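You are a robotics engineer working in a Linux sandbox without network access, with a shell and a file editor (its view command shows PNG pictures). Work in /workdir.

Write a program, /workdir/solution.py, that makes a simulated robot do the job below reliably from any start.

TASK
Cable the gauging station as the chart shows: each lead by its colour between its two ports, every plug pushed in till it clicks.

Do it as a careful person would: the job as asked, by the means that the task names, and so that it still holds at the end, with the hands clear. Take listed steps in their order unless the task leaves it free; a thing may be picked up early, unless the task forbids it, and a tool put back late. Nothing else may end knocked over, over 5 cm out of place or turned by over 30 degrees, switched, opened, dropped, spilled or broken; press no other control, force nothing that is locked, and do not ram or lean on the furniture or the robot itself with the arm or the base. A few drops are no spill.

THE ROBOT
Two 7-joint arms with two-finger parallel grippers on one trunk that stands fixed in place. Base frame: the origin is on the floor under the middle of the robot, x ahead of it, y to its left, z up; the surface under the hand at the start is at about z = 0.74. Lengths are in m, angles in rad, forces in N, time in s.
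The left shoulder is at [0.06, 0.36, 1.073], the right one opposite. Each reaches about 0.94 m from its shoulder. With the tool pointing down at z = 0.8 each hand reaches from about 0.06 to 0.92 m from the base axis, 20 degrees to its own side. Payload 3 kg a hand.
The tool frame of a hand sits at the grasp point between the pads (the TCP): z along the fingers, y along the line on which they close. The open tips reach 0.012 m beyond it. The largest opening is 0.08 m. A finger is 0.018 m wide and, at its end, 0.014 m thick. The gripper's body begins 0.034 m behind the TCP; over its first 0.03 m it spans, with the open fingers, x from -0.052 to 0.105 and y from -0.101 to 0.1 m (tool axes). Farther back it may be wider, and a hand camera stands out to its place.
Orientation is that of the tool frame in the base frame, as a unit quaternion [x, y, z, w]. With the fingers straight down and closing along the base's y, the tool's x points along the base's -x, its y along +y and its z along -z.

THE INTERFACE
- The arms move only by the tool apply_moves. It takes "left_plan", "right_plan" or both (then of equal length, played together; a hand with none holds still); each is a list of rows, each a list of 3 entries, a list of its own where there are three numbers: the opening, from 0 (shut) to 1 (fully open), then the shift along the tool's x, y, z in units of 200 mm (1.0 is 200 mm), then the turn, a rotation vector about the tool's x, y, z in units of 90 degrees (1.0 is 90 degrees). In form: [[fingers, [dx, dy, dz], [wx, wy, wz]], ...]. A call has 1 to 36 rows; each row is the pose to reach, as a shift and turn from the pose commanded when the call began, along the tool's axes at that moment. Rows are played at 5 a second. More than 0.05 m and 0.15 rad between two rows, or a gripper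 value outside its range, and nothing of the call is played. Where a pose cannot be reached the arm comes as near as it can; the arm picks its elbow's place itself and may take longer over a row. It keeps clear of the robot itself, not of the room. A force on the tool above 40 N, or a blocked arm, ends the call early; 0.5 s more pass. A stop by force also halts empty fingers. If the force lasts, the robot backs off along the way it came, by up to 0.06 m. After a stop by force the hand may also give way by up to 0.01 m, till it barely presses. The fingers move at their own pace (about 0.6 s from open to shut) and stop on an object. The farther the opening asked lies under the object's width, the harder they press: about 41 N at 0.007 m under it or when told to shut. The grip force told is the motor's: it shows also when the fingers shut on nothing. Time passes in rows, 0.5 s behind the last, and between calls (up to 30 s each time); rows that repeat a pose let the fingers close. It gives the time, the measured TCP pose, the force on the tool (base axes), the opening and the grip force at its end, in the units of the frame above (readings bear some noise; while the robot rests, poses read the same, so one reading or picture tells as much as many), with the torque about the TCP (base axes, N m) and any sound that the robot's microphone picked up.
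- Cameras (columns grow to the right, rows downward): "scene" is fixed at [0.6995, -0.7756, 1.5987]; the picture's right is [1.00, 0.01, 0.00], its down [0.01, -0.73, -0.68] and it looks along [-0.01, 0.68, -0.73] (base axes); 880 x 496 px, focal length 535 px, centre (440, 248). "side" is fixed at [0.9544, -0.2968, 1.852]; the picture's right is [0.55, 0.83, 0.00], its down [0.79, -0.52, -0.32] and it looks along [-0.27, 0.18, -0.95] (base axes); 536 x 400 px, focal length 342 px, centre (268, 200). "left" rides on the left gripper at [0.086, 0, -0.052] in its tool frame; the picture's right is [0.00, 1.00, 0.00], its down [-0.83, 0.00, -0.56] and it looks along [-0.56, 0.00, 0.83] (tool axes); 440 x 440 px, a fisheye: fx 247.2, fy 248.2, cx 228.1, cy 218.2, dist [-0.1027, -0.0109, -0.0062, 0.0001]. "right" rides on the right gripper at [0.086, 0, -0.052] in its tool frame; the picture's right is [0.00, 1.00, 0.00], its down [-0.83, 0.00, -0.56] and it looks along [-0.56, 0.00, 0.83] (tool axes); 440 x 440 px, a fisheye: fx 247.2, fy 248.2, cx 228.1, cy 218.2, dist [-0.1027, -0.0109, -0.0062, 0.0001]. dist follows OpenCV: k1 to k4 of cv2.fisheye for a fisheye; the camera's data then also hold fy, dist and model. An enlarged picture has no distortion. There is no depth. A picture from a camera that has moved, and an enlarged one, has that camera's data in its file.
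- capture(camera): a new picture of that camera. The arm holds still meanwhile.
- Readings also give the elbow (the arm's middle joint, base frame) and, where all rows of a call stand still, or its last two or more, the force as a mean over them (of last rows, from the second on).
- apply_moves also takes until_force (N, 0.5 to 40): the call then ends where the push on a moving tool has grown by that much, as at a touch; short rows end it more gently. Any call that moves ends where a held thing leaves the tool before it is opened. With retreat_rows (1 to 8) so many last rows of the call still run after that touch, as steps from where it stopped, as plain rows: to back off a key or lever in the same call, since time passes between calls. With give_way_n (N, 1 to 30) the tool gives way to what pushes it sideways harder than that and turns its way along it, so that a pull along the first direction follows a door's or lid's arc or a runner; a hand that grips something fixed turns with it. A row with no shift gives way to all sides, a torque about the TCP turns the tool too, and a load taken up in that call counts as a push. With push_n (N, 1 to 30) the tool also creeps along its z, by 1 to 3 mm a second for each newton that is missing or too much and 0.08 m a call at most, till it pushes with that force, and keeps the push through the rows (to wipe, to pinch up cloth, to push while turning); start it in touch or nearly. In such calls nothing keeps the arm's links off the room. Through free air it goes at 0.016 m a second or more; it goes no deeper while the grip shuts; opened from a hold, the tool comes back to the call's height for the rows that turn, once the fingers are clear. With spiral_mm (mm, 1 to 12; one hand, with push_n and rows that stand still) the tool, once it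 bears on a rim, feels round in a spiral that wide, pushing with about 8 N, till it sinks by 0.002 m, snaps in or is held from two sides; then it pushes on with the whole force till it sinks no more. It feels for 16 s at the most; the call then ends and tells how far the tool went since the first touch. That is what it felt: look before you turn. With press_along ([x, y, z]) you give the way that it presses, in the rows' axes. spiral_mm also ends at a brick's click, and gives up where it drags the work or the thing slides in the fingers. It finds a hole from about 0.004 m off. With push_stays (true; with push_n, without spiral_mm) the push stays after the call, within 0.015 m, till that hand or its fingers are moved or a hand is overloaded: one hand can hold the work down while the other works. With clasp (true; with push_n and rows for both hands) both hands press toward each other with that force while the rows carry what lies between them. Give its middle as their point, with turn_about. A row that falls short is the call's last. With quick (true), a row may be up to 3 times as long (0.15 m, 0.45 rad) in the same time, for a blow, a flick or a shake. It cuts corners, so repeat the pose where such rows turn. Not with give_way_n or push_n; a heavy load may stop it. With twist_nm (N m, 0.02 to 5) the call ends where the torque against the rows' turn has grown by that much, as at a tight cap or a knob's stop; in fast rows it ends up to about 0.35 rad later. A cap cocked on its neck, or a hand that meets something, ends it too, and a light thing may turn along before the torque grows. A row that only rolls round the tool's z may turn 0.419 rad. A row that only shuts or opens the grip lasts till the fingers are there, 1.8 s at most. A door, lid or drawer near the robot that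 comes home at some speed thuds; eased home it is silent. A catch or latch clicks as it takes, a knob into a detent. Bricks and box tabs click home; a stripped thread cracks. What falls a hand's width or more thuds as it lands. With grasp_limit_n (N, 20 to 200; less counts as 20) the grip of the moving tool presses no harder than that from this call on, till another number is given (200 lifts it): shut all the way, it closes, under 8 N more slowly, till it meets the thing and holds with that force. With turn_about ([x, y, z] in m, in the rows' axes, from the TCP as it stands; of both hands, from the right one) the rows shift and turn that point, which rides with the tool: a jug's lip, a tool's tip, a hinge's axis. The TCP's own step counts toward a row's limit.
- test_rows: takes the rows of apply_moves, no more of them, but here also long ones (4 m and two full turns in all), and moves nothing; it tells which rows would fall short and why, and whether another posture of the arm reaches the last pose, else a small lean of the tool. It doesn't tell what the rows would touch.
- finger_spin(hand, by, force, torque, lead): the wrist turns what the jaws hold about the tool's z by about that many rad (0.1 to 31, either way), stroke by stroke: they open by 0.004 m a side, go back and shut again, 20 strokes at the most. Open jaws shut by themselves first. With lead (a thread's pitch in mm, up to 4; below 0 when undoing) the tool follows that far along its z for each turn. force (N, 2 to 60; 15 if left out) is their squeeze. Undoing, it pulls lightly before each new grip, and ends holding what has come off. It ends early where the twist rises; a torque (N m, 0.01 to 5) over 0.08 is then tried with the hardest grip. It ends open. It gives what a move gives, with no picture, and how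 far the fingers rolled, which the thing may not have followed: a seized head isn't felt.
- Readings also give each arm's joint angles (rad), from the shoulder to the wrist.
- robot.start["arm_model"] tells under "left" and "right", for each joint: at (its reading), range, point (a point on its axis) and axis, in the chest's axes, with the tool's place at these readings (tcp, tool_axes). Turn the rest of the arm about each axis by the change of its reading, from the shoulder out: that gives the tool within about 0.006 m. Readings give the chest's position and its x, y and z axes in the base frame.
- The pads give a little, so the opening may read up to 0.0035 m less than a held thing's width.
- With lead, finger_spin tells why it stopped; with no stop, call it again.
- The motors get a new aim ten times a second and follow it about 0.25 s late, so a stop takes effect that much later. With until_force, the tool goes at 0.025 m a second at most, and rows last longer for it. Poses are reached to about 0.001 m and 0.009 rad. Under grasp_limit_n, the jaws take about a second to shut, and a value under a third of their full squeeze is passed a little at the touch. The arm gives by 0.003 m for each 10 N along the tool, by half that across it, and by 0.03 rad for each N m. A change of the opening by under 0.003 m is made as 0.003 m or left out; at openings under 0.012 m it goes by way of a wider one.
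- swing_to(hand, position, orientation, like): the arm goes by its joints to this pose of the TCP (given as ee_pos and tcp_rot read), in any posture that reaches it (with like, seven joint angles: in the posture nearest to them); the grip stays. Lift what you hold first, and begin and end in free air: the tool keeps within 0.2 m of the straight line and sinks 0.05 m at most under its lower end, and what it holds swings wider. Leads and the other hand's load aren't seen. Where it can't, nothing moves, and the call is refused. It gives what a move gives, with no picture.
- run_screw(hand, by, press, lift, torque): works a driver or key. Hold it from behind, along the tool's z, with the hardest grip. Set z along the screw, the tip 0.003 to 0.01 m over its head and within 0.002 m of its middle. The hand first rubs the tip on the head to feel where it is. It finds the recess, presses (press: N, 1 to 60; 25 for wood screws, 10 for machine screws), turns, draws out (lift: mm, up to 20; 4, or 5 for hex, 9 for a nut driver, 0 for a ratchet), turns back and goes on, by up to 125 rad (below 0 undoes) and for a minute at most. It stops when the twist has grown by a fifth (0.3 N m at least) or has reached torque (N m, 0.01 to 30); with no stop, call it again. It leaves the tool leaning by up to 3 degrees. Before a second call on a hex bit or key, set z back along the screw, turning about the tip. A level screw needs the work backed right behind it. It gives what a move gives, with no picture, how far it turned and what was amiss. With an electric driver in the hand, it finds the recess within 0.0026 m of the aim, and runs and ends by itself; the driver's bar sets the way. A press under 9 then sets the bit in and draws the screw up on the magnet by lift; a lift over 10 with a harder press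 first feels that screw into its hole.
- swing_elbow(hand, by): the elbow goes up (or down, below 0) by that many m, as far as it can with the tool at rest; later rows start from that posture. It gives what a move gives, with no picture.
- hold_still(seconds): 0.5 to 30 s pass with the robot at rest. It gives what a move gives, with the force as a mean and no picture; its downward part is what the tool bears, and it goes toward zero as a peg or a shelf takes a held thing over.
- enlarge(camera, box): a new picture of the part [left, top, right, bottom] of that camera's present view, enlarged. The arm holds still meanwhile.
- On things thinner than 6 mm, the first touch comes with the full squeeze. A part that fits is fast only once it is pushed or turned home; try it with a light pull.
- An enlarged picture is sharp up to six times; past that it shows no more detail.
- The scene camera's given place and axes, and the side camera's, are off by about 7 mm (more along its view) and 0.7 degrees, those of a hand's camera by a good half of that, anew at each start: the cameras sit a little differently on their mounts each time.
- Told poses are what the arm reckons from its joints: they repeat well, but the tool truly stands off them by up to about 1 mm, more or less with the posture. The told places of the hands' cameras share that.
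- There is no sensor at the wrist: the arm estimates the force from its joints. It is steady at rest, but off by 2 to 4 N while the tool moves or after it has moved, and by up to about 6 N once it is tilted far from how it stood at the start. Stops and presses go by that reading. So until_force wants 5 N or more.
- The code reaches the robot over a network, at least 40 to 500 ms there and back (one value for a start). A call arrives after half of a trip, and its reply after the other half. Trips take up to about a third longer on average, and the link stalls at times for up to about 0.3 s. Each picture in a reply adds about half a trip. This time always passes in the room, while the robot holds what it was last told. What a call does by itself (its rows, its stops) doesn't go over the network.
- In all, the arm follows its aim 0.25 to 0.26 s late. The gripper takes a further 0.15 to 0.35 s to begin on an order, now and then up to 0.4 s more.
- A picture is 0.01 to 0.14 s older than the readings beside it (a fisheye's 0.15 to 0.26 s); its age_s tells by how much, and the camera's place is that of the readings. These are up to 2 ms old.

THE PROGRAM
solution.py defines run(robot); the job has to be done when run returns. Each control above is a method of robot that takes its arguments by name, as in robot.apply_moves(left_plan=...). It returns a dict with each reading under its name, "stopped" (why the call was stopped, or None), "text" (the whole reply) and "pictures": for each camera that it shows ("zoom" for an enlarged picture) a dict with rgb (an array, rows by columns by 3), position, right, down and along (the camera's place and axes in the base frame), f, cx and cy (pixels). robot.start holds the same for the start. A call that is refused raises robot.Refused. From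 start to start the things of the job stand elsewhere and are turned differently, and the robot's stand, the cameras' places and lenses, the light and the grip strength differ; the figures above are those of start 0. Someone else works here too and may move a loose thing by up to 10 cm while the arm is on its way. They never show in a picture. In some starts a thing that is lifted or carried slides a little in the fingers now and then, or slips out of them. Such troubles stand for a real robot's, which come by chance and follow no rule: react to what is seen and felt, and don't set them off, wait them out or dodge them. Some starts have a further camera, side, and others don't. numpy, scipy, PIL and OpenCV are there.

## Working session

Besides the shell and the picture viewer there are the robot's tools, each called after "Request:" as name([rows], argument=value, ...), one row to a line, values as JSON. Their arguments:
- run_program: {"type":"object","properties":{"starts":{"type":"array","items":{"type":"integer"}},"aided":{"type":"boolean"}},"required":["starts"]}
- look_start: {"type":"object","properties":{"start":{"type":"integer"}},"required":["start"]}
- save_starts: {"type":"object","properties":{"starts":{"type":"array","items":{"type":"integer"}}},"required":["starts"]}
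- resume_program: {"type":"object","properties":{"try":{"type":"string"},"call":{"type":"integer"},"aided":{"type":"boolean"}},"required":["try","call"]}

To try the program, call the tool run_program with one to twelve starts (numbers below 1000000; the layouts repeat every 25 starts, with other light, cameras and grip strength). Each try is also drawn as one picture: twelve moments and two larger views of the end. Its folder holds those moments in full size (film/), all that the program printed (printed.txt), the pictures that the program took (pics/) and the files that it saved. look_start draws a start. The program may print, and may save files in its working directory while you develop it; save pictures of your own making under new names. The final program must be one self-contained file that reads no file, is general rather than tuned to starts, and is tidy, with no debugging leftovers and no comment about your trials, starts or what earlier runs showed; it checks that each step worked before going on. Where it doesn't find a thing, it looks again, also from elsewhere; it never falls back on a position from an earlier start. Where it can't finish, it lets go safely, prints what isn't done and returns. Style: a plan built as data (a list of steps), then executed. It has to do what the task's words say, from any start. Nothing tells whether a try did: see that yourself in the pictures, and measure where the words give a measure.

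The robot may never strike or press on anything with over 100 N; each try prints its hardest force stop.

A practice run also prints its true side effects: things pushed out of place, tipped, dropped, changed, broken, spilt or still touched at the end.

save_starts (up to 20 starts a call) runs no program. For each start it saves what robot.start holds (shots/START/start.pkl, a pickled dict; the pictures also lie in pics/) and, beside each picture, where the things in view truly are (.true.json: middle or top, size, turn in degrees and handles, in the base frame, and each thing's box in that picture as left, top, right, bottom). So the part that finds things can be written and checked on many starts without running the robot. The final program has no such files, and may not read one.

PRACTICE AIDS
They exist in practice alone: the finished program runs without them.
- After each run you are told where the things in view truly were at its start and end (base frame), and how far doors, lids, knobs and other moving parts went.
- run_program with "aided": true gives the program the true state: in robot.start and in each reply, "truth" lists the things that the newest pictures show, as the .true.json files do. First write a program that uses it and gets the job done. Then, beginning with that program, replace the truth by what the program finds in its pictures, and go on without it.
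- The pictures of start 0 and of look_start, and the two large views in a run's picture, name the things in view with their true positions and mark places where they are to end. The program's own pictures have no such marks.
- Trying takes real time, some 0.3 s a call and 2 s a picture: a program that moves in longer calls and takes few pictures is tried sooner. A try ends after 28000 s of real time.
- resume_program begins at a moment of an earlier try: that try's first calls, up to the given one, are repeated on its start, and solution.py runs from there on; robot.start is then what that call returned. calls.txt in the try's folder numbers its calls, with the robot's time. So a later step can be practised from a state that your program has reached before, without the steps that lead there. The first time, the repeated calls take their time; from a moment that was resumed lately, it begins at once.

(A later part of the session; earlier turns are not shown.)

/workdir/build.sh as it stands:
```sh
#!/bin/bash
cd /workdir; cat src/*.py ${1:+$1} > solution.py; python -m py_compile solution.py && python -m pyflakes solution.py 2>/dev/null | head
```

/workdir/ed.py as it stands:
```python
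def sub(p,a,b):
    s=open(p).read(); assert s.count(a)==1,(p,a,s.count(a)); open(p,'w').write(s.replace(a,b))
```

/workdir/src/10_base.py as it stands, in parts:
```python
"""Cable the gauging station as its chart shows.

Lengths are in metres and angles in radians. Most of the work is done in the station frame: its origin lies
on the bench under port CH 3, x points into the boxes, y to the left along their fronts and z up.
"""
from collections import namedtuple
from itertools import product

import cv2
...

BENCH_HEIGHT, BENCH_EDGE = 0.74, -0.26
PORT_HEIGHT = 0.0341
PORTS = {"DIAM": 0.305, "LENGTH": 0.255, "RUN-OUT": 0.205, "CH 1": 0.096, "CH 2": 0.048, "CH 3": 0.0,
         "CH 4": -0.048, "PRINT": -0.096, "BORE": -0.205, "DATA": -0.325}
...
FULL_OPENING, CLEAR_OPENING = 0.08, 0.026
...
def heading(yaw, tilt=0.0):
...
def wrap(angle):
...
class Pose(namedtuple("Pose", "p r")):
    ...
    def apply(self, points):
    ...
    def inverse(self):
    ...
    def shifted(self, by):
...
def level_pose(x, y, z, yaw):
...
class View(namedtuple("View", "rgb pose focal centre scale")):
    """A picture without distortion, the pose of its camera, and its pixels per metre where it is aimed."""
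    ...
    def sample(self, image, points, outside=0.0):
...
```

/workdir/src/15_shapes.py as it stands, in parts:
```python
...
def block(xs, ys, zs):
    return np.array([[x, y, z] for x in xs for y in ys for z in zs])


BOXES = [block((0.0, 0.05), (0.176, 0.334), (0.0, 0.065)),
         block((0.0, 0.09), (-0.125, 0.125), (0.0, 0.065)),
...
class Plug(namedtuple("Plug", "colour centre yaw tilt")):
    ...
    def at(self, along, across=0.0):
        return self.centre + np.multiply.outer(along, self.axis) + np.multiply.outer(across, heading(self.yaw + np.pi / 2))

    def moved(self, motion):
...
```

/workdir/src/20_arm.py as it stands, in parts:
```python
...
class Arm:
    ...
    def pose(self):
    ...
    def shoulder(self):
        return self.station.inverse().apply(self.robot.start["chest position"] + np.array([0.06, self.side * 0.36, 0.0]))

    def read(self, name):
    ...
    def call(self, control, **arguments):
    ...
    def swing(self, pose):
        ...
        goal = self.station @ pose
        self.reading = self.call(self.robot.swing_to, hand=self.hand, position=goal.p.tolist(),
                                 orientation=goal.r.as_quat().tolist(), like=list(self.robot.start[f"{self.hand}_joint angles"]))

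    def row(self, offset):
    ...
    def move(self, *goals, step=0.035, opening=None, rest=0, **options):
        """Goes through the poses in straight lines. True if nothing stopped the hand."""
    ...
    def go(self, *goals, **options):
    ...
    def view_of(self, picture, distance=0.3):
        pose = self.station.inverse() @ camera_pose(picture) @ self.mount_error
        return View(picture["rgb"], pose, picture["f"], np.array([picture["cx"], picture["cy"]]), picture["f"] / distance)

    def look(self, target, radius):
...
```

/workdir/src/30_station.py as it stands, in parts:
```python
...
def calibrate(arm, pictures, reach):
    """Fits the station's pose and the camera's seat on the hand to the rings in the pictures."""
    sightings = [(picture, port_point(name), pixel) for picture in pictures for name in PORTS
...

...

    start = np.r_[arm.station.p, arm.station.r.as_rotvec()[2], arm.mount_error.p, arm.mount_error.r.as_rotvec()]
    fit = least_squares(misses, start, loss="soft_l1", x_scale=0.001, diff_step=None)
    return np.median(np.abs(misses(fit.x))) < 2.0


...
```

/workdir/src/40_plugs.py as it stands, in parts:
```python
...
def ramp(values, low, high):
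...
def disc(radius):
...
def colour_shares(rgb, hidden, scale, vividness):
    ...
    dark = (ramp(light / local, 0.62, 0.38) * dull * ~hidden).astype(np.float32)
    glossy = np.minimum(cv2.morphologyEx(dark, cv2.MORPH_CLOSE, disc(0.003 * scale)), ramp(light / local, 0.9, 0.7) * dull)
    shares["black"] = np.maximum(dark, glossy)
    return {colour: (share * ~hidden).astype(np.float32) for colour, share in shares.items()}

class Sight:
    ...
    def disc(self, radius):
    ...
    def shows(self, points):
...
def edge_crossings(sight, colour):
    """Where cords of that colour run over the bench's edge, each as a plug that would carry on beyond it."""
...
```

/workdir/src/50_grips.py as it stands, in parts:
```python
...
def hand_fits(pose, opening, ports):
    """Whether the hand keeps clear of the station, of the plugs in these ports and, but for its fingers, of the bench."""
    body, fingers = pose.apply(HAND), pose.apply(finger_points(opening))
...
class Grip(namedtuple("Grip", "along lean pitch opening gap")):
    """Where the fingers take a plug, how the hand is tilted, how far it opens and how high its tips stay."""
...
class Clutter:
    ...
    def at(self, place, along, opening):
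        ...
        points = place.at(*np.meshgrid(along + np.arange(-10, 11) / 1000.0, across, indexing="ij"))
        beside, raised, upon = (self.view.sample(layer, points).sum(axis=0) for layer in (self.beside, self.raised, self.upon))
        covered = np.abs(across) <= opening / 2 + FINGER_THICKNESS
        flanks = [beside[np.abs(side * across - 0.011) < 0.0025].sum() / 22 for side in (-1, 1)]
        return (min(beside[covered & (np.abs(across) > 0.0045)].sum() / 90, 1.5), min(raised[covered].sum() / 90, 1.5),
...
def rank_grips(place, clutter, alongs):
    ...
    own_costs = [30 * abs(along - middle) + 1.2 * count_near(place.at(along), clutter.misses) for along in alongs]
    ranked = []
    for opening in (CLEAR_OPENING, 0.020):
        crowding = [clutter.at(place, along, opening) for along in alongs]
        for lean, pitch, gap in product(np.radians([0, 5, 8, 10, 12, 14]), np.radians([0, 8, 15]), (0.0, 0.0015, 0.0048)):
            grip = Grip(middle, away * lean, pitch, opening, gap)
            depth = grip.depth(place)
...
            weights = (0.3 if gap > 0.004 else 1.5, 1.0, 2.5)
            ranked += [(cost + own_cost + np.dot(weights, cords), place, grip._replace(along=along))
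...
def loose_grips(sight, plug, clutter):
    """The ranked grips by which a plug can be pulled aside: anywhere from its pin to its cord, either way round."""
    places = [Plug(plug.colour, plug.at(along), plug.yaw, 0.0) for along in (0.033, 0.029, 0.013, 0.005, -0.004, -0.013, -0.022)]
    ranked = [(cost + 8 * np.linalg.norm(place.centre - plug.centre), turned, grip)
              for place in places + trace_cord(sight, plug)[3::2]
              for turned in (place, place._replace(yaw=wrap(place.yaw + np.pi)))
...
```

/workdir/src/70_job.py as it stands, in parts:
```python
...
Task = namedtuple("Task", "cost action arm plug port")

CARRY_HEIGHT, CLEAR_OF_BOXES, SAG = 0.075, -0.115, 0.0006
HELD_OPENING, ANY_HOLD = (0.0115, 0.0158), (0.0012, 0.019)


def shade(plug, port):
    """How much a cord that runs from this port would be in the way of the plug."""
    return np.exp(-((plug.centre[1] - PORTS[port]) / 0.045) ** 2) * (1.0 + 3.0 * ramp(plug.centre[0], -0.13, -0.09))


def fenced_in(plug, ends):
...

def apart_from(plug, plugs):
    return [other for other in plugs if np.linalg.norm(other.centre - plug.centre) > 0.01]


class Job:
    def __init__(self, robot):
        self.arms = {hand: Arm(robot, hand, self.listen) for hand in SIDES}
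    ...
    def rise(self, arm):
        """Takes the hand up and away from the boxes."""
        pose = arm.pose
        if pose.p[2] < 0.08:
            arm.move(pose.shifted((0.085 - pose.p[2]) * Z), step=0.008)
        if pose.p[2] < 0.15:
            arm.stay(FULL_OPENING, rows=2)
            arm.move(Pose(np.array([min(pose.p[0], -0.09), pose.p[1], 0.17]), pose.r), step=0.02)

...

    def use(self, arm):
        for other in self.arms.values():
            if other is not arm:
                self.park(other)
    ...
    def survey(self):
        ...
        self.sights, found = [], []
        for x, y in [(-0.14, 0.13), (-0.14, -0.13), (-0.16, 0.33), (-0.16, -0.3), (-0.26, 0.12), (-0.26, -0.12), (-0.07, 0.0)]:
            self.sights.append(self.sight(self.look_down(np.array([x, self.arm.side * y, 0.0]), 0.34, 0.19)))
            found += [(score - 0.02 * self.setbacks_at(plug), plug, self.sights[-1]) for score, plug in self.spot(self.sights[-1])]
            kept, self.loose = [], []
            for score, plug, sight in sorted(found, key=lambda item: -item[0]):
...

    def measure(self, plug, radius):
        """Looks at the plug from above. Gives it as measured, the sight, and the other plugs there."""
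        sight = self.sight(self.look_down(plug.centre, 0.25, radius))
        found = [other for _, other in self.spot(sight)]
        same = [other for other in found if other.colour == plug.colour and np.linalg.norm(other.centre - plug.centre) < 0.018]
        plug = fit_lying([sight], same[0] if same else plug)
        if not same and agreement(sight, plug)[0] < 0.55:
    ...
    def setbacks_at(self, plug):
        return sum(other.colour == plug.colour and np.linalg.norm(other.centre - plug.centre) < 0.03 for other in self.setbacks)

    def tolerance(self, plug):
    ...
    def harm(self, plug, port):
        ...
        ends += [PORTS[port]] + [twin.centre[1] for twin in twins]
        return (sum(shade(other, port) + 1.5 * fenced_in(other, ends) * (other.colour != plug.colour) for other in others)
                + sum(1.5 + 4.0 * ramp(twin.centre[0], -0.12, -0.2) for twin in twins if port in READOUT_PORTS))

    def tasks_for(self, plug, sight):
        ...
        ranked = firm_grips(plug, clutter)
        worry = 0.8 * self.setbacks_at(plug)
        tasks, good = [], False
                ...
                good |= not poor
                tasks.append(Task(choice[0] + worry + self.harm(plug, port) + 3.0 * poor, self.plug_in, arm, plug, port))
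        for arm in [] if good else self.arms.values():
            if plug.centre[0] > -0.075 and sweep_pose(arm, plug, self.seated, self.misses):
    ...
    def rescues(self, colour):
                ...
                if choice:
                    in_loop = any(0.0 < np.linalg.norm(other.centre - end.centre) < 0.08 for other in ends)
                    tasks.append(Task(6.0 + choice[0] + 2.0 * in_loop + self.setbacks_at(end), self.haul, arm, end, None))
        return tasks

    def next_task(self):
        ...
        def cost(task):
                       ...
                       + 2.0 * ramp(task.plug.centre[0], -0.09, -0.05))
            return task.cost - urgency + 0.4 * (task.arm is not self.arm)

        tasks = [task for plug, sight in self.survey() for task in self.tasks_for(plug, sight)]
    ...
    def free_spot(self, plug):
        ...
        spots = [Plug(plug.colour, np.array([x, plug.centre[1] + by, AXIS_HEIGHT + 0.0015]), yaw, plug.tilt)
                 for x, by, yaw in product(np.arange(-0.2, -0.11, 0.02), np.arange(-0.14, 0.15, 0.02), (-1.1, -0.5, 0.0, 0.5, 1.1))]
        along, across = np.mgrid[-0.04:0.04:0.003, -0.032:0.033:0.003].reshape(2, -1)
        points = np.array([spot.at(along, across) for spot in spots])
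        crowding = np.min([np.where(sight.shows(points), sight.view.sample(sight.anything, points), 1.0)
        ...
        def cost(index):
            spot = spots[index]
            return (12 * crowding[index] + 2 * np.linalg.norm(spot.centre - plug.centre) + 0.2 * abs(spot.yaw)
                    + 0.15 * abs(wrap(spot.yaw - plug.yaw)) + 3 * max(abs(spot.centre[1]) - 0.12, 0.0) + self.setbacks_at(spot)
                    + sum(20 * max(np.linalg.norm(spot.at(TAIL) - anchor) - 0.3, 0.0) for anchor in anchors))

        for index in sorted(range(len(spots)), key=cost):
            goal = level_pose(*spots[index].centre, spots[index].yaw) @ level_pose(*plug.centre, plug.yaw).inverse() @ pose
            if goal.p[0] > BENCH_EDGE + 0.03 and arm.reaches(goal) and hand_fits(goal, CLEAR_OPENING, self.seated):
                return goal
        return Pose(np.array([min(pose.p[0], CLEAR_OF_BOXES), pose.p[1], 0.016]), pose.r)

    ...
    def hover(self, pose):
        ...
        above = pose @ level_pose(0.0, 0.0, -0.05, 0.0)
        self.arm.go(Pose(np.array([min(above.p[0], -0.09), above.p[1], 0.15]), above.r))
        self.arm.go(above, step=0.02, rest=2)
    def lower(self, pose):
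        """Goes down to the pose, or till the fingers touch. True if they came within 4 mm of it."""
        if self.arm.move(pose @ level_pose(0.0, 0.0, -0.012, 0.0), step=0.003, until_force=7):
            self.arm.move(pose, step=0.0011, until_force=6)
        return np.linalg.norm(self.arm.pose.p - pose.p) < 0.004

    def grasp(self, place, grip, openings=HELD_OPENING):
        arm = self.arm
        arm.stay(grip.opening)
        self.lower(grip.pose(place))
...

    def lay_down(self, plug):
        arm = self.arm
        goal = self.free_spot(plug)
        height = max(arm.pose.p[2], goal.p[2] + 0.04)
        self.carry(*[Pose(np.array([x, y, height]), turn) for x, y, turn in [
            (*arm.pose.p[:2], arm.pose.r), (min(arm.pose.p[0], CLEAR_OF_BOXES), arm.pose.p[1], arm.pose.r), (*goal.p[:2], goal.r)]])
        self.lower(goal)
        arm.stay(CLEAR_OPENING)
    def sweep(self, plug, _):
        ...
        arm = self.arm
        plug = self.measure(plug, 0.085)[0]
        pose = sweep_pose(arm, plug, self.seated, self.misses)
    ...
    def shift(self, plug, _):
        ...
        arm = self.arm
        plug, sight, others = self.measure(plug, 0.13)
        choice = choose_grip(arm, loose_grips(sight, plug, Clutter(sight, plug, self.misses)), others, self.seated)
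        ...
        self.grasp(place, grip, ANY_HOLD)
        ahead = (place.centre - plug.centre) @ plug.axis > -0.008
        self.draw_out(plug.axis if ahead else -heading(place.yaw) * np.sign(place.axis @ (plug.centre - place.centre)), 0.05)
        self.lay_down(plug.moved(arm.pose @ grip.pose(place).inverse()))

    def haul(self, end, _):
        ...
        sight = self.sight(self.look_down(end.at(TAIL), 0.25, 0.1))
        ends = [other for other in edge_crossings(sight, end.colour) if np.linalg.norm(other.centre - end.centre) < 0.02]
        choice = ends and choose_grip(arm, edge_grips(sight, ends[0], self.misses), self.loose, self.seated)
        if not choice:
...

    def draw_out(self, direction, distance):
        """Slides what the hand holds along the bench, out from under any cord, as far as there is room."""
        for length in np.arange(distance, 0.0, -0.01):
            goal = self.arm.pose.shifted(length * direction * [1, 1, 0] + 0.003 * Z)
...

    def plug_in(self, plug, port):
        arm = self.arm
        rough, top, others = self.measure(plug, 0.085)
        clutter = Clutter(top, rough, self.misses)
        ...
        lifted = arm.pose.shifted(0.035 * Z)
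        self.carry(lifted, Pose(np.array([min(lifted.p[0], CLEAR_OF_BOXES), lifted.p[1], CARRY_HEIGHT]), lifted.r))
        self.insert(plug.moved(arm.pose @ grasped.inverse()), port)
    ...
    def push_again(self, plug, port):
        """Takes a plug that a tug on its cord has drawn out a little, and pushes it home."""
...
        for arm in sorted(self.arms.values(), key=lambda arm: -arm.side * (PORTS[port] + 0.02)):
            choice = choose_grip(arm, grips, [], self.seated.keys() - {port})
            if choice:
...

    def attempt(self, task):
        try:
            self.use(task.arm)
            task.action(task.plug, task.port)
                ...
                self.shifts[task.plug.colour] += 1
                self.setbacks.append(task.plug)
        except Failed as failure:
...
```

```bash
cd /workdir && cp -r src src_bak_023 && python - <<'E'
from ed import sub
B,S,A,T,P,C,G,J=['src/'+n+'.py' for n in '10_base 15_shapes 20_arm 30_station 40_plugs 45_chart 50_grips 70_job'.split()]
sub(B,'''"""Cable the gauging station as its chart shows.

''','''"""Cable the gauging station as its chart shows.

The hand cameras find the row of ports and read the chart. From the chart comes the plan, a list of steps that
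each name a lead's colour and a port. The steps are worked off, the easiest first: find a plug, make room for
it if need be, take it, see how it sits in the fingers, and push it in till it clicks. At the end, and whenever
a plug is heard to come out, all seated plugs are checked by sight.

''')
sub(B,'''BENCH_HEIGHT, BENCH_EDGE = 0.74, -0.26
PORT_HEIGHT = 0.0341
''','''BENCH_HEIGHT = 0.74

# The station's own measures: the x of the bench's front edge, the ports' height and the y of each port.
BENCH_EDGE = -0.26
PORT_HEIGHT = 0.0341
''')
sub(S,'''        return self.centre + np.multiply.outer(along, self.axis) + np.multiply.outer(across, heading(self.yaw + np.pi / 2))
''','''        sideways = heading(self.yaw + np.pi / 2)
        return self.centre + np.multiply.outer(along, self.axis) + np.multiply.outer(across, sideways)
''')
sub(S,'''BOXES = [block''','''# The four boxes with the ports, and what stands on and behind them.
BOXES = [block''')
sub(S,'''    return np.array([[x, y, z] for x in xs for y in ys for z in zs])''','''    return np.array(list(product(xs, ys, zs)))''')
sub(A,'''        return self.station.inverse().apply(self.robot.start["chest position"] + np.array([0.06, self.side * 0.36, 0.0]))
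''','''        chest = np.array(self.robot.start["chest position"])
        return self.station.inverse().apply(chest + [0.06, self.side * 0.36, 0.0])
''')
sub(A,'''        self.reading = self.call(self.robot.swing_to, hand=self.hand, position=goal.p.tolist(),
                                 orientation=goal.r.as_quat().tolist(), like=list(self.robot.start[f"{self.hand}_joint angles"]))
''','''        posture = list(self.robot.start[f"{self.hand}_joint angles"])
        self.reading = self.call(self.robot.swing_to, hand=self.hand, position=goal.p.tolist(),
                                 orientation=goal.r.as_quat().tolist(), like=posture)
''')
sub(A,'''        return View(picture["rgb"], pose, picture["f"], np.array([picture["cx"], picture["cy"]]), picture["f"] / distance)
''','''        centre = np.array([picture["cx"], picture["cy"]])
        return View(picture["rgb"], pose, picture["f"], centre, picture["f"] / distance)
''')
sub(T,', x_scale=0.001, diff_step=None)',', x_scale=0.001)')
sub(T,'''    """Fits the station's pose and the camera's seat on the hand to the rings in the pictures."""''','''    """Fits the station's pose and the camera's seat on the hand to the rings in the pictures. True if they fit."""''')
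sub(P,'''    glossy = np.minimum(cv2.morphologyEx(dark, cv2.MORPH_CLOSE, disc(0.003 * scale)), ramp(light / local, 0.9, 0.7) * dull)
''','''    closed = cv2.morphologyEx(dark, cv2.MORPH_CLOSE, disc(0.003 * scale))
    glossy = np.minimum(closed, ramp(light / local, 0.9, 0.7) * dull)
''')
sub(G,'''    """Whether the hand keeps clear of the station, of the plugs in these ports and, but for its fingers, of the bench."""''','''    """Whether the hand keeps clear of the station and the plugs in these ports, and its body of the bench."""''')
sub(G,'''        beside, raised, upon = (self.view.sample(layer, points).sum(axis=0) for layer in (self.beside, self.raised, self.upon))
''','''        beside, raised, upon = (self.view.sample(layer, points).sum(axis=0)
                                for layer in (self.beside, self.raised, self.upon))
''')
sub(G,'''        for lean, pitch, gap in product(np.radians([0, 5, 8, 10, 12, 14]), np.radians([0, 8, 15]), (0.0, 0.0015, 0.0048)):
''','''        for lean, pitch, gap in product(leans, pitches, (0.0, 0.0015, 0.0048)):
''')
sub(G,'''    ranked = []
    for opening in''','''    leans, pitches = np.radians([0, 5, 8, 10, 12, 14]), np.radians([0, 8, 15])
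    ranked = []
    for opening in''')
sub(G,'''            cost = 2.0 * ramp(depth, 0.005, 0.0) ** 2 + lean + 2 * pitch + 0.2 * (opening < CLEAR_OPENING) + 0.2 * (gap == 0.0)
''','''            cost = (2.0 * ramp(depth, 0.005, 0.0) ** 2 + lean + 2 * pitch
                    + 0.2 * (opening < CLEAR_OPENING) + 0.2 * (gap == 0.0))
''')
sub(G,'''    places = [Plug(plug.colour, plug.at(along), plug.yaw, 0.0) for along in (0.033, 0.029, 0.013, 0.005, -0.004, -0.013, -0.022)]
''','''    places = [Plug(plug.colour, plug.at(along), plug.yaw, 0.0)
              for along in (0.033, 0.029, 0.013, 0.005, -0.004, -0.013, -0.022)]
''')
# the job
sub(J,'''CARRY_HEIGHT, CLEAR_OF_BOXES, SAG = 0.075, -0.115, 0.0006
HELD_OPENING, ANY_HOLD = (0.0115, 0.0158), (0.0012, 0.019)
''','''CARRY_HEIGHT, CLEAR_OF_BOXES, SAG = 0.075, -0.115, 0.0006

# The least and most opening of fingers that hold a plug by its body, and that hold any part of a lead.
HELD_OPENING, ANY_HOLD = (0.0115, 0.0158), (0.0012, 0.019)

SURVEY_PLACES = [(-0.14, 0.13), (-0.14, -0.13), (-0.16, 0.33), (-0.16, -0.3), (-0.26, 0.12), (-0.26, -0.12),
                 (-0.07, 0.0)]
''')
sub(J,'''def apart_from(plug, plugs):
    return [other for other in plugs if np.linalg.norm(other.centre - plug.centre) > 0.01]


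class Job:
''','''def distance(plug, other):
    return np.linalg.norm(other.centre - plug.centre)


def apart_from(plug, plugs):
    return [other for other in plugs if distance(plug, other) > 0.01]


class Job:
    """The plan, what is known of the plugs, and the ways to handle them."""

''')
sub(J,'''        for x, y in [(-0.14, 0.13), (-0.14, -0.13), (-0.16, 0.33), (-0.16, -0.3), (-0.26, 0.12), (-0.26, -0.12), (-0.07, 0.0)]:
            self.sights.append(self.sight(self.look_down(np.array([x, self.arm.side * y, 0.0]), 0.34, 0.19)))
            found += [(score - 0.02 * self.setbacks_at(plug), plug, self.sights[-1]) for score, plug in self.spot(self.sights[-1])]
''','''        for x, y in SURVEY_PLACES:
            latest = self.sight(self.look_down(np.array([x, self.arm.side * y, 0.0]), 0.34, 0.19))
            self.sights.append(latest)
            found += [(score - 0.02 * len(self.setbacks_at(plug)), plug, latest) for score, plug in self.spot(latest)]
''')
sub(J,'''    def measure(self, plug, radius):
        """Looks at the plug from above. Gives it as measured, the sight, and the other plugs there."""
        sight = self.sight(self.look_down(plug.centre, 0.25, radius))
        found = [other for _, other in self.spot(sight)]
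        same = [other for other in found if other.colour == plug.colour and np.linalg.norm(other.centre - plug.centre) < 0.018]
''','''    def measure(self, plug, cord=0.0):
        """Looks at the plug and so much of its cord. Gives it as measured, the sight, and the other plugs there."""
        sight = self.sight(self.look_down(plug.at(-0.3 * cord), 0.25, 0.085 + 0.3 * cord))
        found = [other for _, other in self.spot(sight)]
        same = [other for other in found if other.colour == plug.colour and distance(plug, other) < 0.018]
''')
s=open(J).read()
s=s.replace('self.measure(plug, 0.085)','self.measure(plug)').replace('self.measure(plug, 0.13)','self.measure(plug, cord=0.15)')
s=s.replace('0.8 * self.setbacks_at(plug)','0.8 * len(self.setbacks_at(plug))').replace('+ self.setbacks_at(end)','+ len(self.setbacks_at(end))')
s=s.replace('self.setbacks.append(task.plug)','self.setbacks.append(task)')
open(J,'w').write(s)
sub(J,'''        return sum(other.colour == plug.colour and np.linalg.norm(other.centre - plug.centre) < 0.03 for other in self.setbacks)
''','''        """The earlier tasks that left a plug of this colour unseated here."""
        return [task for task in self.setbacks if task.plug.colour == plug.colour and distance(plug, task.plug) < 0.03]
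''')
sub(J,'''        return (sum(shade(other, port) + 1.5 * fenced_in(other, ends) * (other.colour != plug.colour) for other in others)
''','''        return (sum(shade(other, port) for other in others)
                + sum(1.5 * fenced_in(other, ends) for other in others if other.colour != plug.colour)
''')
sub(J,'''                tasks.append(Task(choice[0] + worry + self.harm(plug, port) + 3.0 * poor, self.plug_in, arm, plug, port))
''','''                cost = choice[0] + worry + self.harm(plug, port) + 3.0 * poor
                tasks.append(Task(cost, self.plug_in, arm, plug, port))
''')
sub(J,'''                    in_loop = any(0.0 < np.linalg.norm(other.centre - end.centre) < 0.08 for other in ends)
                    tasks.append(Task(6.0 + choice[0] + 2.0 * in_loop + len(self.setbacks_at(end)), self.haul, arm, end, None))
''','''                    in_loop = any(0.0 < distance(end, other) < 0.08 for other in ends)
                    cost = 6.0 + choice[0] + 2.0 * in_loop + len(self.setbacks_at(end))
                    tasks.append(Task(cost, self.haul, arm, end, None))
''')
sub(J,'''            return task.cost - urgency + 0.4 * (task.arm is not self.arm)
''','''            repeats = sum((old.action, old.arm) == (task.action, task.arm) for old in self.setbacks_at(task.plug))
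            return task.cost - urgency + 0.6 * repeats + 0.4 * (task.arm is not self.arm)
''')
sub(J,'''                 for x, by, yaw in product(np.arange(-0.2, -0.11, 0.02), np.arange(-0.14, 0.15, 0.02), (-1.1, -0.5, 0.0, 0.5, 1.1))]
''','''                 for x, by, yaw in product(np.arange(-0.2, -0.11, 0.02), np.arange(-0.14, 0.15, 0.02),
                                           (-1.1, -0.5, 0.0, 0.5, 1.1))]
''')
sub(J,'''            return (12 * crowding[index] + 2 * np.linalg.norm(spot.centre - plug.centre) + 0.2 * abs(spot.yaw)
                    + 0.15 * abs(wrap(spot.yaw - plug.yaw)) + 3 * max(abs(spot.centre[1]) - 0.12, 0.0) + self.setbacks_at(spot)
''','''            return (12 * crowding[index] + len(self.setbacks_at(spot)) + 3 * max(abs(spot.centre[1]) - 0.12, 0.0)
                    + 2 * distance(plug, spot) + 0.2 * abs(spot.yaw) + 0.15 * abs(wrap(spot.yaw - plug.yaw))
''')
sub(J,'''        for index in sorted(range(len(spots)), key=cost):
            goal = level_pose(*spots[index].centre, spots[index].yaw) @ level_pose(*plug.centre, plug.yaw).inverse() @ pose
''','''        hold = level_pose(*plug.centre, plug.yaw).inverse() @ pose
        for index in sorted(range(len(spots)), key=cost):
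            goal = level_pose(*spots[index].centre, spots[index].yaw) @ hold
''')
sub(J,'''        height = max(arm.pose.p[2], goal.p[2] + 0.04)
        self.carry(*[Pose(np.array([x, y, height]), turn) for x, y, turn in [
            (*arm.pose.p[:2], arm.pose.r), (min(arm.pose.p[0], CLEAR_OF_BOXES), arm.pose.p[1], arm.pose.r), (*goal.p[:2], goal.r)]])
''','''        lifted = at_height(arm.pose, max(arm.pose.p[2], goal.p[2] + 0.04))
        self.carry(lifted, backed_off(lifted), at_height(goal, lifted.p[2]))
''')
sub(J,'''def distance(plug, other):''','''def at_height(pose, height):
    return pose.shifted((height - pose.p[2]) * Z)


def backed_off(pose, x=CLEAR_OF_BOXES):
    """The pose, drawn back from the boxes to this x if it is nearer to them."""
    return pose.shifted(min(x - pose.p[0], 0.0) * X)


def distance(plug, other):''')
sub(J,'arm.move(pose.shifted((0.085 - pose.p[2]) * Z), step=0.008)','arm.move(at_height(pose, 0.085), step=0.008)')
sub(J,'arm.move(Pose(np.array([min(pose.p[0], -0.09), pose.p[1], 0.17]), pose.r), step=0.02)','arm.move(at_height(backed_off(pose, -0.09), 0.17), step=0.02)')
sub(J,'return Pose(np.array([min(pose.p[0], CLEAR_OF_BOXES), pose.p[1], 0.016]), pose.r)','return at_height(backed_off(pose), 0.016)')
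sub(J,'self.arm.go(Pose(np.array([min(above.p[0], -0.09), above.p[1], 0.15]), above.r))','self.arm.go(at_height(backed_off(above, -0.09), 0.15))')
sub(J,'self.carry(lifted, Pose(np.array([min(lifted.p[0], CLEAR_OF_BOXES), lifted.p[1], CARRY_HEIGHT]), lifted.r))','self.carry(lifted, at_height(backed_off(lifted), CARRY_HEIGHT))')
sub(J,'''                pose = arm.pose
                arm.move(pose.shifted(min(CLEAR_OF_BOXES - pose.p[0], 0.0) * X), step=0.005, until_force=12)
                self.lower(arm.pose.shifted((0.018 - arm.pose.p[2]) * Z))
''','''                arm.move(backed_off(arm.pose), step=0.005, until_force=12)
                self.lower(at_height(arm.pose, 0.018))
''')
sub(J,'''        """Goes down to the pose, or till the fingers touch. True if they came within 4 mm of it."""''','''        """Goes down to the pose, or till the fingers touch."""''')
sub(J,'''        return np.linalg.norm(self.arm.pose.p - pose.p) < 0.004
''','')
sub(J,'''        ahead = (place.centre - plug.centre) @ plug.axis > -0.008
        self.draw_out(plug.axis if ahead else -heading(place.yaw) * np.sign(place.axis @ (plug.centre - place.centre)), 0.05)
''','''        offset = place.centre - plug.centre
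        self.draw_out(plug.axis if offset @ plug.axis > -0.008 else place.axis * np.sign(place.axis @ offset), 0.05)
''')
sub(J,'''        ends = [other for other in edge_crossings(sight, end.colour) if np.linalg.norm(other.centre - end.centre) < 0.02]
''','''        ends = [other for other in edge_crossings(sight, end.colour) if distance(end, other) < 0.02]
''')
sub(J,'''    def draw_out(self, direction, distance):''','''    def draw_out(self, direction, most):''')
sub(J,'np.arange(distance, 0.0, -0.01)','np.arange(most, 0.0, -0.01)')
sub(J,'''        grips = [(0.0, plug, Grip(-0.008, lean, 0.0, CLEAR_OPENING, 0.0)) for lean in np.radians([0, 5, -5, 10, -10, 14, -14])]
''','''        grips = [(0.0, plug, Grip(-0.008, lean, 0.0, CLEAR_OPENING, 0.0))
                 for lean in np.radians([0, 5, -5, 10, -10, 14, -14])]
''')
sub(J,'''    def grasp(self, place, grip, openings=HELD_OPENING):
''','''    def grasp(self, place, grip, openings=HELD_OPENING):
        """Shuts the fingers on the place, which is remembered as a miss unless they hold it."""
''')
sub(J,'''    def plug_in(self, plug, port):
''','''    def plug_in(self, plug, port):
        """Measures a lying plug from two heights, picks it up and seats it."""
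''')
sub(J,'''    def lay_down(self, plug):
''','''    def lay_down(self, plug):
        """Lays the held plug down in the clear and lets go of it."""
''')
sub(J,'''    def attempt(self, task):
''','''    def attempt(self, task):
        """Does the task. If it fails, the hand lets go and the setback is remembered."""
''')
sub(J,'''    def use(self, arm):
''','''    def use(self, arm):
        """Makes this the working arm, with the other one out of its way."""
''')
E
awk 'length>120{print FILENAME":"FNR": "length}' src/*.py; ./build.sh dev_log.py; grep -n "distance" src/20_arm.py | head
```

```text
115:    def pose_looking_at(self, target, distance, rotation):
116:        return self.pose_for_camera(target - distance * (rotation * self.mount.r).apply(Z), rotation)
139:    def view_of(self, picture, distance=0.3):
142:        return View(picture["rgb"], pose, picture["f"], centre, picture["f"] / distance)
```

```bash
cd /workdir && sed -i -E 's/\bdistance\(/spacing(/g' src/70_job.py && ./build.sh dev_log.py && grep -c "spacing(" solution.py; awk 'length>120{print FILENAME":"FNR": "length}' src/*.py
```

```text
7
```

Request:
run_program(starts=[43,38,45,47,48,29,33,32,65,56])

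```text
start 43: the program ran to its end; ended at 1847 s after 885 calls; force stops 0; side effects: none; picture: runs/024_start43/film.png
truly, at the start (base frame, m): red lead middle [0.673, 0.117, 0.745]; red plug middle [0.598, -0.012, 0.747], turned -21.0 degrees; red plug middle [0.628, -0.026, 0.748], turned 65.0 degrees; yellow lead middle [0.65, 0.121, 0.745]; yellow plug middle [0.694, -0.029, 0.747], turned 23.0 degrees; yellow plug middle [0.733, 0.001, 0.747], turned 15.0 degrees; blue lead middle [0.572, 0.245, 0.743]; blue plug middle [0.559, 0.092, 0.747], turned -3.0 degrees; blue plug middle [0.586, 0.099, 0.748], turned 82.0 degrees; green lead middle [0.527, -0.265, 0.741]; green plug middle [0.557, -0.117, 0.747], turned 0.0 degrees; green plug middle [0.597, -0.131, 0.747], turned -67.0 degrees; black lead middle [0.745, -0.362, 0.743]; black plug middle [0.71, -0.215, 0.747], turned 3.0 degrees; black plug middle [0.752, -0.211, 0.747], turned 3.0 degrees
truly, at the end (base frame, m): red lead middle [0.586, 0.194, 0.754]; red plug middle [0.514, 0.188, 0.646], turned -61.0 degrees; red plug middle [0.759, 0.234, 0.774], turned 100.0 degrees; yellow lead middle [0.636, 0.142, 0.755]; yellow plug middle [0.76, 0.026, 0.774], turned 89.0 degrees; yellow plug middle [0.759, 0.185, 0.774], turned -90.0 degrees; blue lead middle [0.628, 0.091, 0.757]; blue plug middle [0.76, -0.022, 0.774], turned -87.0 degrees; blue plug middle [0.76, 0.135, 0.774], turned 40.0 degrees; green lead middle [0.626, -0.197, 0.754]; green plug middle [0.76, -0.275, 0.774], turned 38.0 degrees; green plug middle [0.76, -0.118, 0.774], turned -87.0 degrees; black lead middle [0.637, -0.28, 0.759]; black plug middle [0.76, -0.395, 0.774], turned -88.0 degrees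; black plug middle [0.76, -0.166, 0.774], turned -14.0 degrees
Not done: connecting the leads, as too many tries have failed.
Not done: the red lead is not in CH 3.
Not checked: whether the plugs in LENGTH, DATA, BORE, CH 4, PRINT, CH 1, DIAM, RUN-OUT, CH 2 are still fully home.
seated 9 calls 885 real 887

start 38: the program ran to its end; ended at 731 s after 332 calls; force stops 0; side effects: none; picture: runs/024_start38/film.png
truly, at the start (base frame, m): red lead middle [0.616, 0.267, 0.744]; red plug middle [0.553, 0.129, 0.747], turned -22.0 degrees; red plug middle [0.595, 0.118, 0.747], turned -20.0 degrees; yellow lead middle [0.72, 0.282, 0.743]; yellow plug middle [0.668, 0.142, 0.747], turned -20.0 degrees; yellow plug middle [0.708, 0.13, 0.747], turned -20.0 degrees; blue lead middle [0.601, 0.357, 0.743]; blue plug middle [0.564, 0.212, 0.747], turned -11.0 degrees; blue plug middle [0.606, 0.205, 0.747], turned -13.0 degrees; green lead middle [0.628, -0.252, 0.743]; green plug middle [0.59, -0.106, 0.747], turned 4.0 degrees; green plug middle [0.632, -0.101, 0.747], turned -117.0 degrees; black lead middle [0.671, -0.133, 0.743]; black plug middle [0.591, -0.007, 0.747], turned -4.0 degrees; black plug middle [0.633, -0.009, 0.747], turned -4.0 degrees
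truly, at the end (base frame, m): red lead middle [0.652, 0.234, 0.767]; red plug middle [0.76, 0.385, 0.773], turned -18.0 degrees; red plug middle [0.76, 0.08, 0.774], turned -86.0 degrees; yellow lead middle [0.624, 0.242, 0.754]; yellow plug middle [0.76, 0.176, 0.774], turned -21.0 degrees; yellow plug middle [0.76, 0.335, 0.774], turned -90.0 degrees; blue lead middle [0.628, 0.201, 0.753]; blue plug middle [0.76, 0.285, 0.774], turned 11.0 degrees; blue plug middle [0.76, 0.128, 0.774], turned 61.0 degrees; green lead middle [0.626, -0.047, 0.756]; green plug middle [0.76, -0.125, 0.774], turned -32.0 degrees; green plug middle [0.76, 0.032, 0.774], turned -87.0 degrees; black lead middle [0.728, -0.187, 0.755]; black plug middle [0.76, -0.245, 0.775], turned 16.0 degrees; black plug middle [0.76, -0.016, 0.774], turned 12.0 degrees
seated 10 calls 332 real 405

start 45: the program ran to its end; ended at 1023 s after 481 calls; force stops 1, the hardest at 40 N; side effects: none; picture: runs/024_start45/film.png
truly, at the start (base frame, m): red lead middle [0.611, 0.208, 0.748]; red plug middle [0.619, 0.063, 0.747], turned 6.0 degrees; red plug middle [0.661, 0.068, 0.747], turned 3.0 degrees; yellow lead middle [0.744, 0.313, 0.743]; yellow plug middle [0.702, 0.168, 0.747], turned -11.0 degrees; yellow plug middle [0.743, 0.162, 0.747], turned -11.0 degrees; blue lead middle [0.613, 0.316, 0.743]; blue plug middle [0.561, 0.174, 0.747], turned -16.0 degrees; blue plug middle [0.602, 0.166, 0.747], turned -14.0 degrees; green lead middle [0.691, -0.176, 0.743]; green plug middle [0.658, -0.031, 0.747], turned 0.0 degrees; green plug middle [0.698, -0.024, 0.747], turned -2.0 degrees; black lead middle [0.717, -0.268, 0.744]; black plug middle [0.683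, -0.126, 0.747], turned 6.0 degrees; black plug middle [0.728, -0.112, 0.747], turned -3.0 degrees
truly, at the end (base frame, m): red lead middle [0.633, 0.179, 0.757]; red plug middle [0.76, 0.03, 0.774], turned 123.0 degrees; red plug middle [0.76, 0.335, 0.774], turned 17.0 degrees; yellow lead middle [0.625, 0.17, 0.767]; yellow plug middle [0.76, 0.126, 0.774], turned 90.0 degrees; yellow plug middle [0.759, 0.284, 0.774], turned -90.0 degrees; blue lead middle [0.625, 0.161, 0.759]; blue plug middle [0.76, 0.235, 0.774], turned 44.0 degrees; blue plug middle [0.76, 0.078, 0.774], turned -74.0 degrees; green lead middle [0.719, -0.144, 0.766]; green plug middle [0.76, -0.175, 0.774], turned 90.0 degrees; green plug middle [0.76, -0.018, 0.775], turned 32.0 degrees; black lead middle [0.652, -0.178, 0.755]; black plug middle [0.76, -0.294, 0.774], turned -72.0 degrees; black plug middle [0.76, -0.066, 0.774], turned -97.0 degrees
seated 10 calls 481 real 590

start 47: the program ran to its end; ended at 926 s after 399 calls; force stops 0; side effects: none; picture: runs/024_start47/film.png
truly, at the start (base frame, m): red lead middle [0.588, 0.317, 0.744]; red plug middle [0.554, 0.171, 0.747], turned -9.0 degrees; red plug middle [0.596, 0.167, 0.747], turned -9.0 degrees; yellow lead middle [0.713, 0.4, 0.743]; yellow plug middle [0.675, 0.255, 0.747], turned -13.0 degrees; yellow plug middle [0.721, 0.247, 0.747], turned -2.0 degrees; blue lead middle [0.642, 0.508, 0.743]; blue plug middle [0.617, 0.353, 0.747], turned -11.0 degrees; blue plug middle [0.663, 0.365, 0.747], turned -6.0 degrees; green lead middle [0.739, -0.027, 0.744]; green plug middle [0.7, 0.107, 0.747], turned 24.0 degrees; green plug middle [0.738, 0.126, 0.747], turned 23.0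 degrees; black lead middle [0.713, -0.159, 0.743]; black plug middle [0.675, -0.012, 0.747], turned 4.0 degrees; black plug middle [0.717, -0.008, 0.747], turned 3.0 degrees
truly, at the end (base frame, m): red lead middle [0.664, 0.281, 0.761]; red plug middle [0.76, 0.435, 0.774], turned 85.0 degrees; red plug middle [0.76, 0.13, 0.774], turned 124.0 degrees; yellow lead middle [0.618, 0.321, 0.754]; yellow plug middle [0.76, 0.226, 0.774], turned 108.0 degrees; yellow plug middle [0.76, 0.385, 0.774], turned -89.0 degrees; blue lead middle [0.616, 0.261, 0.754]; blue plug middle [0.76, 0.178, 0.774], turned 41.0 degrees; blue plug middle [0.76, 0.335, 0.774], turned 3.0 degrees; green lead middle [0.621, 0.027, 0.754]; green plug middle [0.76, 0.082, 0.774], turned -128.0 degrees; green plug middle [0.76, -0.075, 0.774], turned 91.0 degrees; black lead middle [0.64, -0.079, 0.756]; black plug middle [0.76, -0.195, 0.774], turned -158.0 degrees; black plug middle [0.76, 0.035, 0.774], turned -163.0 degrees
seated 10 calls 399 real 510

start 48: the program ran to its end; ended at 913 s after 410 calls; force stops 0; side effects: none; picture: runs/024_start48/film.png
truly, at the start (base frame, m): red lead middle [0.722, 0.177, 0.745]; red plug middle [0.664, 0.043, 0.747], turned -25.0 degrees; red plug middle [0.703, 0.028, 0.747], turned -25.0 degrees; yellow lead middle [0.694, 0.298, 0.743]; yellow plug middle [0.692, 0.147, 0.747], turned 0.0 degrees; yellow plug middle [0.733, 0.152, 0.747], turned 5.0 degrees; blue lead middle [0.549, 0.347, 0.743]; blue plug middle [0.567, 0.197, 0.747], turned 12.0 degrees; blue plug middle [0.608, 0.208, 0.747], turned 12.0 degrees; green lead middle [0.58, -0.171, 0.744]; green plug middle [0.568, -0.021, 0.747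], turned -3.0 degrees; green plug middle [0.603, -0.022, 0.747], turned -10.0 degrees; black lead middle [0.616, -0.204, 0.744]; black plug middle [0.655, -0.061, 0.747], turned -20.0 degrees; black plug middle [0.693, -0.07, 0.747], turned -27.0 degrees
truly, at the end (base frame, m): red lead middle [0.694, 0.214, 0.755]; red plug middle [0.76, 0.031, 0.774], turned 82.0 degrees; red plug middle [0.76, 0.335, 0.774], turned -91.0 degrees; yellow lead middle [0.708, 0.254, 0.754]; yellow plug middle [0.76, 0.126, 0.774], turned -89.0 degrees; yellow plug middle [0.76, 0.285, 0.775], turned -117.0 degrees; blue lead middle [0.626, 0.159, 0.756]; blue plug middle [0.76, 0.235, 0.774], turned -30.0 degrees; blue plug middle [0.76, 0.079, 0.774], turned 48.0 degrees; green lead middle [0.627, -0.1, 0.76]; green plug middle [0.76, -0.175, 0.774], turned -115.0 degrees; green plug middle [0.76, -0.018, 0.774], turned -91.0 degrees; black lead middle [0.623, -0.172, 0.757]; black plug middle [0.76, -0.066, 0.774], turned 60.0 degrees; black plug middle [0.76, -0.295, 0.774], turned 169.0 degrees
seated 10 calls 410 real 521

start 29: the program ran to its end; ended at 693 s after 314 calls; force stops 0; side effects: none; picture: runs/024_start29/film.png
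truly, at the start (base frame, m): red lead middle [0.699, 0.078, 0.748]; red plug middle [0.619, -0.047, 0.747], turned -29.0 degrees; red plug middle [0.657, -0.065, 0.747], turned -26.0 degrees; yellow lead middle [0.656, 0.184, 0.743]; yellow plug middle [0.677, 0.035, 0.747], turned 10.0 degrees; yellow plug middle [0.718, 0.046, 0.747], turned 15.0 degrees; blue lead middle [0.542, 0.223, 0.743]; blue plug middle [0.567, 0.074, 0.747], turned 15.0 degrees; blue plug middle [0.607, 0.087, 0.747], turned 15.0 degrees; green lead middle [0.589, -0.316, 0.743]; green plug middle [0.587, -0.165, 0.747], turned -10.0 degrees; green plug middle [0.629, -0.17, 0.747], turned -10.0 degrees; black lead middle [0.675, -0.296, 0.743]; black plug middle [0.687, -0.145, 0.747], turned -15.0 degrees; black plug middle [0.728, -0.155, 0.747], turned -15.0 degrees
truly, at the end (base frame, m): red lead middle [0.717, 0.106, 0.759]; red plug middle [0.76, 0.235, 0.774], turned 125.0 degrees; red plug middle [0.76, -0.07, 0.774], turned -96.0 degrees; yellow lead middle [0.628, 0.11, 0.754]; yellow plug middle [0.76, 0.185, 0.774], turned -80.0 degrees; yellow plug middle [0.76, 0.027, 0.774], turned 49.0 degrees; blue lead middle [0.676, 0.121, 0.758]; blue plug middle [0.76, 0.135, 0.774], turned 75.0 degrees; blue plug middle [0.76, -0.022, 0.774], turned -91.0 degrees; green lead middle [0.626, -0.197, 0.755]; green plug middle [0.76, -0.275, 0.774], turned -96.0 degrees; green plug middle [0.76, -0.118, 0.774], turned -141.0 degrees; black lead middle [0.623, -0.28, 0.757]; black plug middle [0.76, -0.166, 0.774], turned 18.0 degrees; black plug middle [0.76, -0.395, 0.774], turned -91.0 degrees
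seated 10 calls 314 real 386

start 33: the program ran to its end; ended at 826 s after 346 calls; force stops 0; side effects: none; picture: runs/024_start33/film.png
truly, at the start (base frame, m): red lead middle [0.675, 0.211, 0.743]; red plug middle [0.666, 0.076, 0.747], turned -21.0 degrees; red plug middle [0.706, 0.063, 0.747], turned -20.0 degrees; yellow lead middle [0.735, 0.311, 0.743]; yellow plug middle [0.706, 0.162, 0.747], turned -18.0 degrees; yellow plug middle [0.748, 0.16, 0.747], turned -6.0 degrees; blue lead middle [0.539, 0.277, 0.742]; blue plug middle [0.596, 0.137, 0.747], turned 29.0 degrees; blue plug middle [0.632, 0.158, 0.747], turned 28.0 degrees; green lead middle [0.544, -0.181, 0.743]; green plug middle [0.559, -0.03, 0.747], turned -17.0 degrees; green plug middle [0.6, -0.04, 0.747], turned -16.0 degrees; black lead middle [0.657, -0.164, 0.743]; black plug middle [0.687, -0.016, 0.747], turned -22.0 degrees; black plug middle [0.727, -0.03, 0.747], turned -22.0 degrees
truly, at the end (base frame, m): red lead middle [0.659, 0.176, 0.761]; red plug middle [0.76, 0.335, 0.774], turned 90.0 degrees; red plug middle [0.76, 0.03, 0.774], turned 118.0 degrees; yellow lead middle [0.638, 0.193, 0.753]; yellow plug middle [0.76, 0.285, 0.774], turned 71.0 degrees; yellow plug middle [0.76, 0.126, 0.774], turned 98.0 degrees; blue lead middle [0.624, 0.17, 0.755]; blue plug middle [0.76, 0.235, 0.774], turned 76.0 degrees; blue plug middle [0.76, 0.078, 0.774], turned -145.0 degrees; green lead middle [0.626, -0.097, 0.755]; green plug middle [0.76, -0.175, 0.774], turned 76.0 degrees; green plug middle [0.76, -0.018, 0.774], turned 81.0 degrees; black lead middle [0.622, -0.18, 0.757]; black plug middle [0.76, -0.066, 0.774], turned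 89.0 degrees; black plug middle [0.76, -0.295, 0.774], turned -85.0 degrees
seated 10 calls 346 real 454

start 32: the program ran to its end; ended at 1483 s after 694 calls; force stops 0; side effects: none; picture: runs/024_start32/film.png
truly, at the start (base frame, m): red lead middle [0.616, 0.204, 0.744]; red plug middle [0.676, 0.074, 0.747], turned 36.0 degrees; red plug middle [0.714, 0.082, 0.747], turned 30.0 degrees; yellow lead middle [0.752, 0.312, 0.743]; yellow plug middle [0.705, 0.173, 0.747], turned -22.0 degrees; yellow plug middle [0.745, 0.159, 0.747], turned -22.0 degrees; blue lead middle [0.558, 0.214, 0.744]; blue plug middle [0.547, 0.065, 0.747], turned 4.0 degrees; blue plug middle [0.59, 0.065, 0.747], turned 2.0 degrees; green lead middle [0.58, -0.306, 0.743]; green plug middle [0.591, -0.155, 0.748], turned 73.0 degrees; green plug middle [0.632, -0.164, 0.747], turned -15.0 degrees; black lead middle [0.557, -0.208, 0.743]; black plug middle [0.606, -0.065, 0.747], turned -30.0 degrees; black plug middle [0.643, -0.085, 0.747], turned -30.0 degrees
truly, at the end (base frame, m): red lead middle [0.638, 0.257, 0.762]; red plug middle [0.786, 0.192, 0.753], turned -147.0 degrees; red plug middle [0.76, 0.335, 0.774], turned -88.0 degrees; yellow lead middle [0.625, 0.211, 0.758]; yellow plug middle [0.76, 0.285, 0.774], turned -93.0 degrees; yellow plug middle [0.76, 0.126, 0.774], turned -88.0 degrees; blue lead middle [0.645, 0.131, 0.774]; blue plug middle [0.759, 0.234, 0.774], turned -86.0 degrees; blue plug middle [0.76, 0.078, 0.774], turned 90.0 degrees; green lead middle [0.627, -0.113, 0.755]; green plug middle [0.76, -0.175, 0.774], turned -111.0 degrees; green plug middle [0.759, -0.017, 0.772], turned -132.0 degrees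; black lead middle [0.647, -0.168, 0.758]; black plug middle [0.76, -0.294, 0.774], turned -163.0 degrees; black plug middle [0.76, -0.066, 0.774], turned 126.0 degrees
Not done: connecting the leads, as too many tries have failed.
Not done: the red lead is not in CH 3.
Not checked: whether the plugs in LENGTH, DIAM, RUN-OUT, CH 1, DATA, PRINT, BORE, CH 4, CH 2 are still fully home.
seated 9 calls 694 real 724

start 65: the program ran to its end; ended at 697 s after 318 calls; force stops 0; side effects: none; picture: runs/024_start65/film.png
truly, at the start (base frame, m): red lead middle [0.616, 0.204, 0.743]; red plug middle [0.667, 0.062, 0.747], turned 22.0 degrees; red plug middle [0.704, 0.081, 0.747], turned 24.0 degrees; yellow lead middle [0.71, 0.346, 0.743]; yellow plug middle [0.716, 0.195, 0.747], turned 7.0 degrees; yellow plug middle [0.757, 0.202, 0.747], turned 7.0 degrees; blue lead middle [0.537, 0.354, 0.744]; blue plug middle [0.557, 0.204, 0.747], turned 15.0 degrees; blue plug middle [0.598, 0.215, 0.748], turned 96.0 degrees; green lead middle [0.614, -0.232, 0.743]; green plug middle [0.585, -0.083, 0.747], turned 0.0 degrees; green plug middle [0.627, -0.081, 0.747], turned 0.0 degrees; black lead middle [0.687, -0.192, 0.743]; black plug middle [0.68, -0.041, 0.747], turned -8.0 degrees; black plug middle [0.722, -0.045, 0.747], turned -8.0 degrees
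truly, at the end (base frame, m): red lead middle [0.636, 0.185, 0.755]; red plug middle [0.76, 0.03, 0.774], turned 80.0 degrees; red plug middle [0.76, 0.335, 0.774], turned -89.0 degrees; yellow lead middle [0.625, 0.209, 0.755]; yellow plug middle [0.76, 0.285, 0.773], turned -69.0 degrees; yellow plug middle [0.76, 0.126, 0.774], turned 75.0 degrees; blue lead middle [0.634, 0.158, 0.756]; blue plug middle [0.759, 0.235, 0.773], turned 87.0 degrees; blue plug middle [0.76, 0.078, 0.775], turned 172.0 degrees; green lead middle [0.626, -0.097, 0.755]; green plug middle [0.76, -0.175, 0.774], turned 167.0 degrees; green plug middle [0.76, -0.018, 0.774], turned 143.0 degrees; black lead middle [0.622, -0.18, 0.757]; black plug middle [0.76, -0.066, 0.774], turned -47.0 degrees; black plug middle [0.76, -0.295, 0.774], turned -91.0 degrees
seated 10 calls 318 real 382

start 56: the program ran to its end; ended at 1083 s after 480 calls; force stops 0; side effects: none; picture: runs/024_start56/film.png
truly, at the start (base frame, m): red lead middle [0.661, 0.245, 0.744]; red plug middle [0.618, 0.104, 0.747], turned -4.0 degrees; red plug middle [0.659, 0.089, 0.747], turned -13.0 degrees; yellow lead middle [0.669, 0.332, 0.746]; yellow plug middle [0.714, 0.189, 0.748], turned 108.0 degrees; yellow plug middle [0.753, 0.206, 0.747], turned 23.0 degrees; blue lead middle [0.573, 0.408, 0.743]; blue plug middle [0.542, 0.271, 0.747], turned 3.0 degrees; blue plug middle [0.583, 0.249, 0.747], turned -4.0 degrees; green lead middle [0.547, -0.257, 0.743]; green plug middle [0.553, -0.106, 0.747], turned -13.0 degrees; green plug middle [0.594, -0.114, 0.747], turned -13.0 degrees; black lead middle [0.682, -0.238, 0.743]; black plug middle [0.687, -0.087, 0.747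], turned -12.0 degrees; black plug middle [0.728, -0.094, 0.747], turned -12.0 degrees
truly, at the end (base frame, m): red lead middle [0.66, 0.186, 0.771]; red plug middle [0.76, 0.03, 0.774], turned 153.0 degrees; red plug middle [0.76, 0.335, 0.774], turned -95.0 degrees; yellow lead middle [0.626, 0.201, 0.761]; yellow plug middle [0.76, 0.285, 0.774], turned -80.0 degrees; yellow plug middle [0.76, 0.126, 0.774], turned -46.0 degrees; blue lead middle [0.624, 0.171, 0.758]; blue plug middle [0.76, 0.235, 0.774], turned 55.0 degrees; blue plug middle [0.76, 0.078, 0.774], turned 97.0 degrees; green lead middle [0.671, -0.159, 0.769]; green plug middle [0.76, -0.175, 0.774], turned -112.0 degrees; green plug middle [0.76, -0.018, 0.774], turned 0.0 degrees; black lead middle [0.706, -0.209, 0.766]; black plug middle [0.76, -0.294, 0.773], turned 173.0 degrees; black plug middle [0.76, -0.066, 0.774], turned 93.0 degrees
seated 10 calls 480 real 638
```

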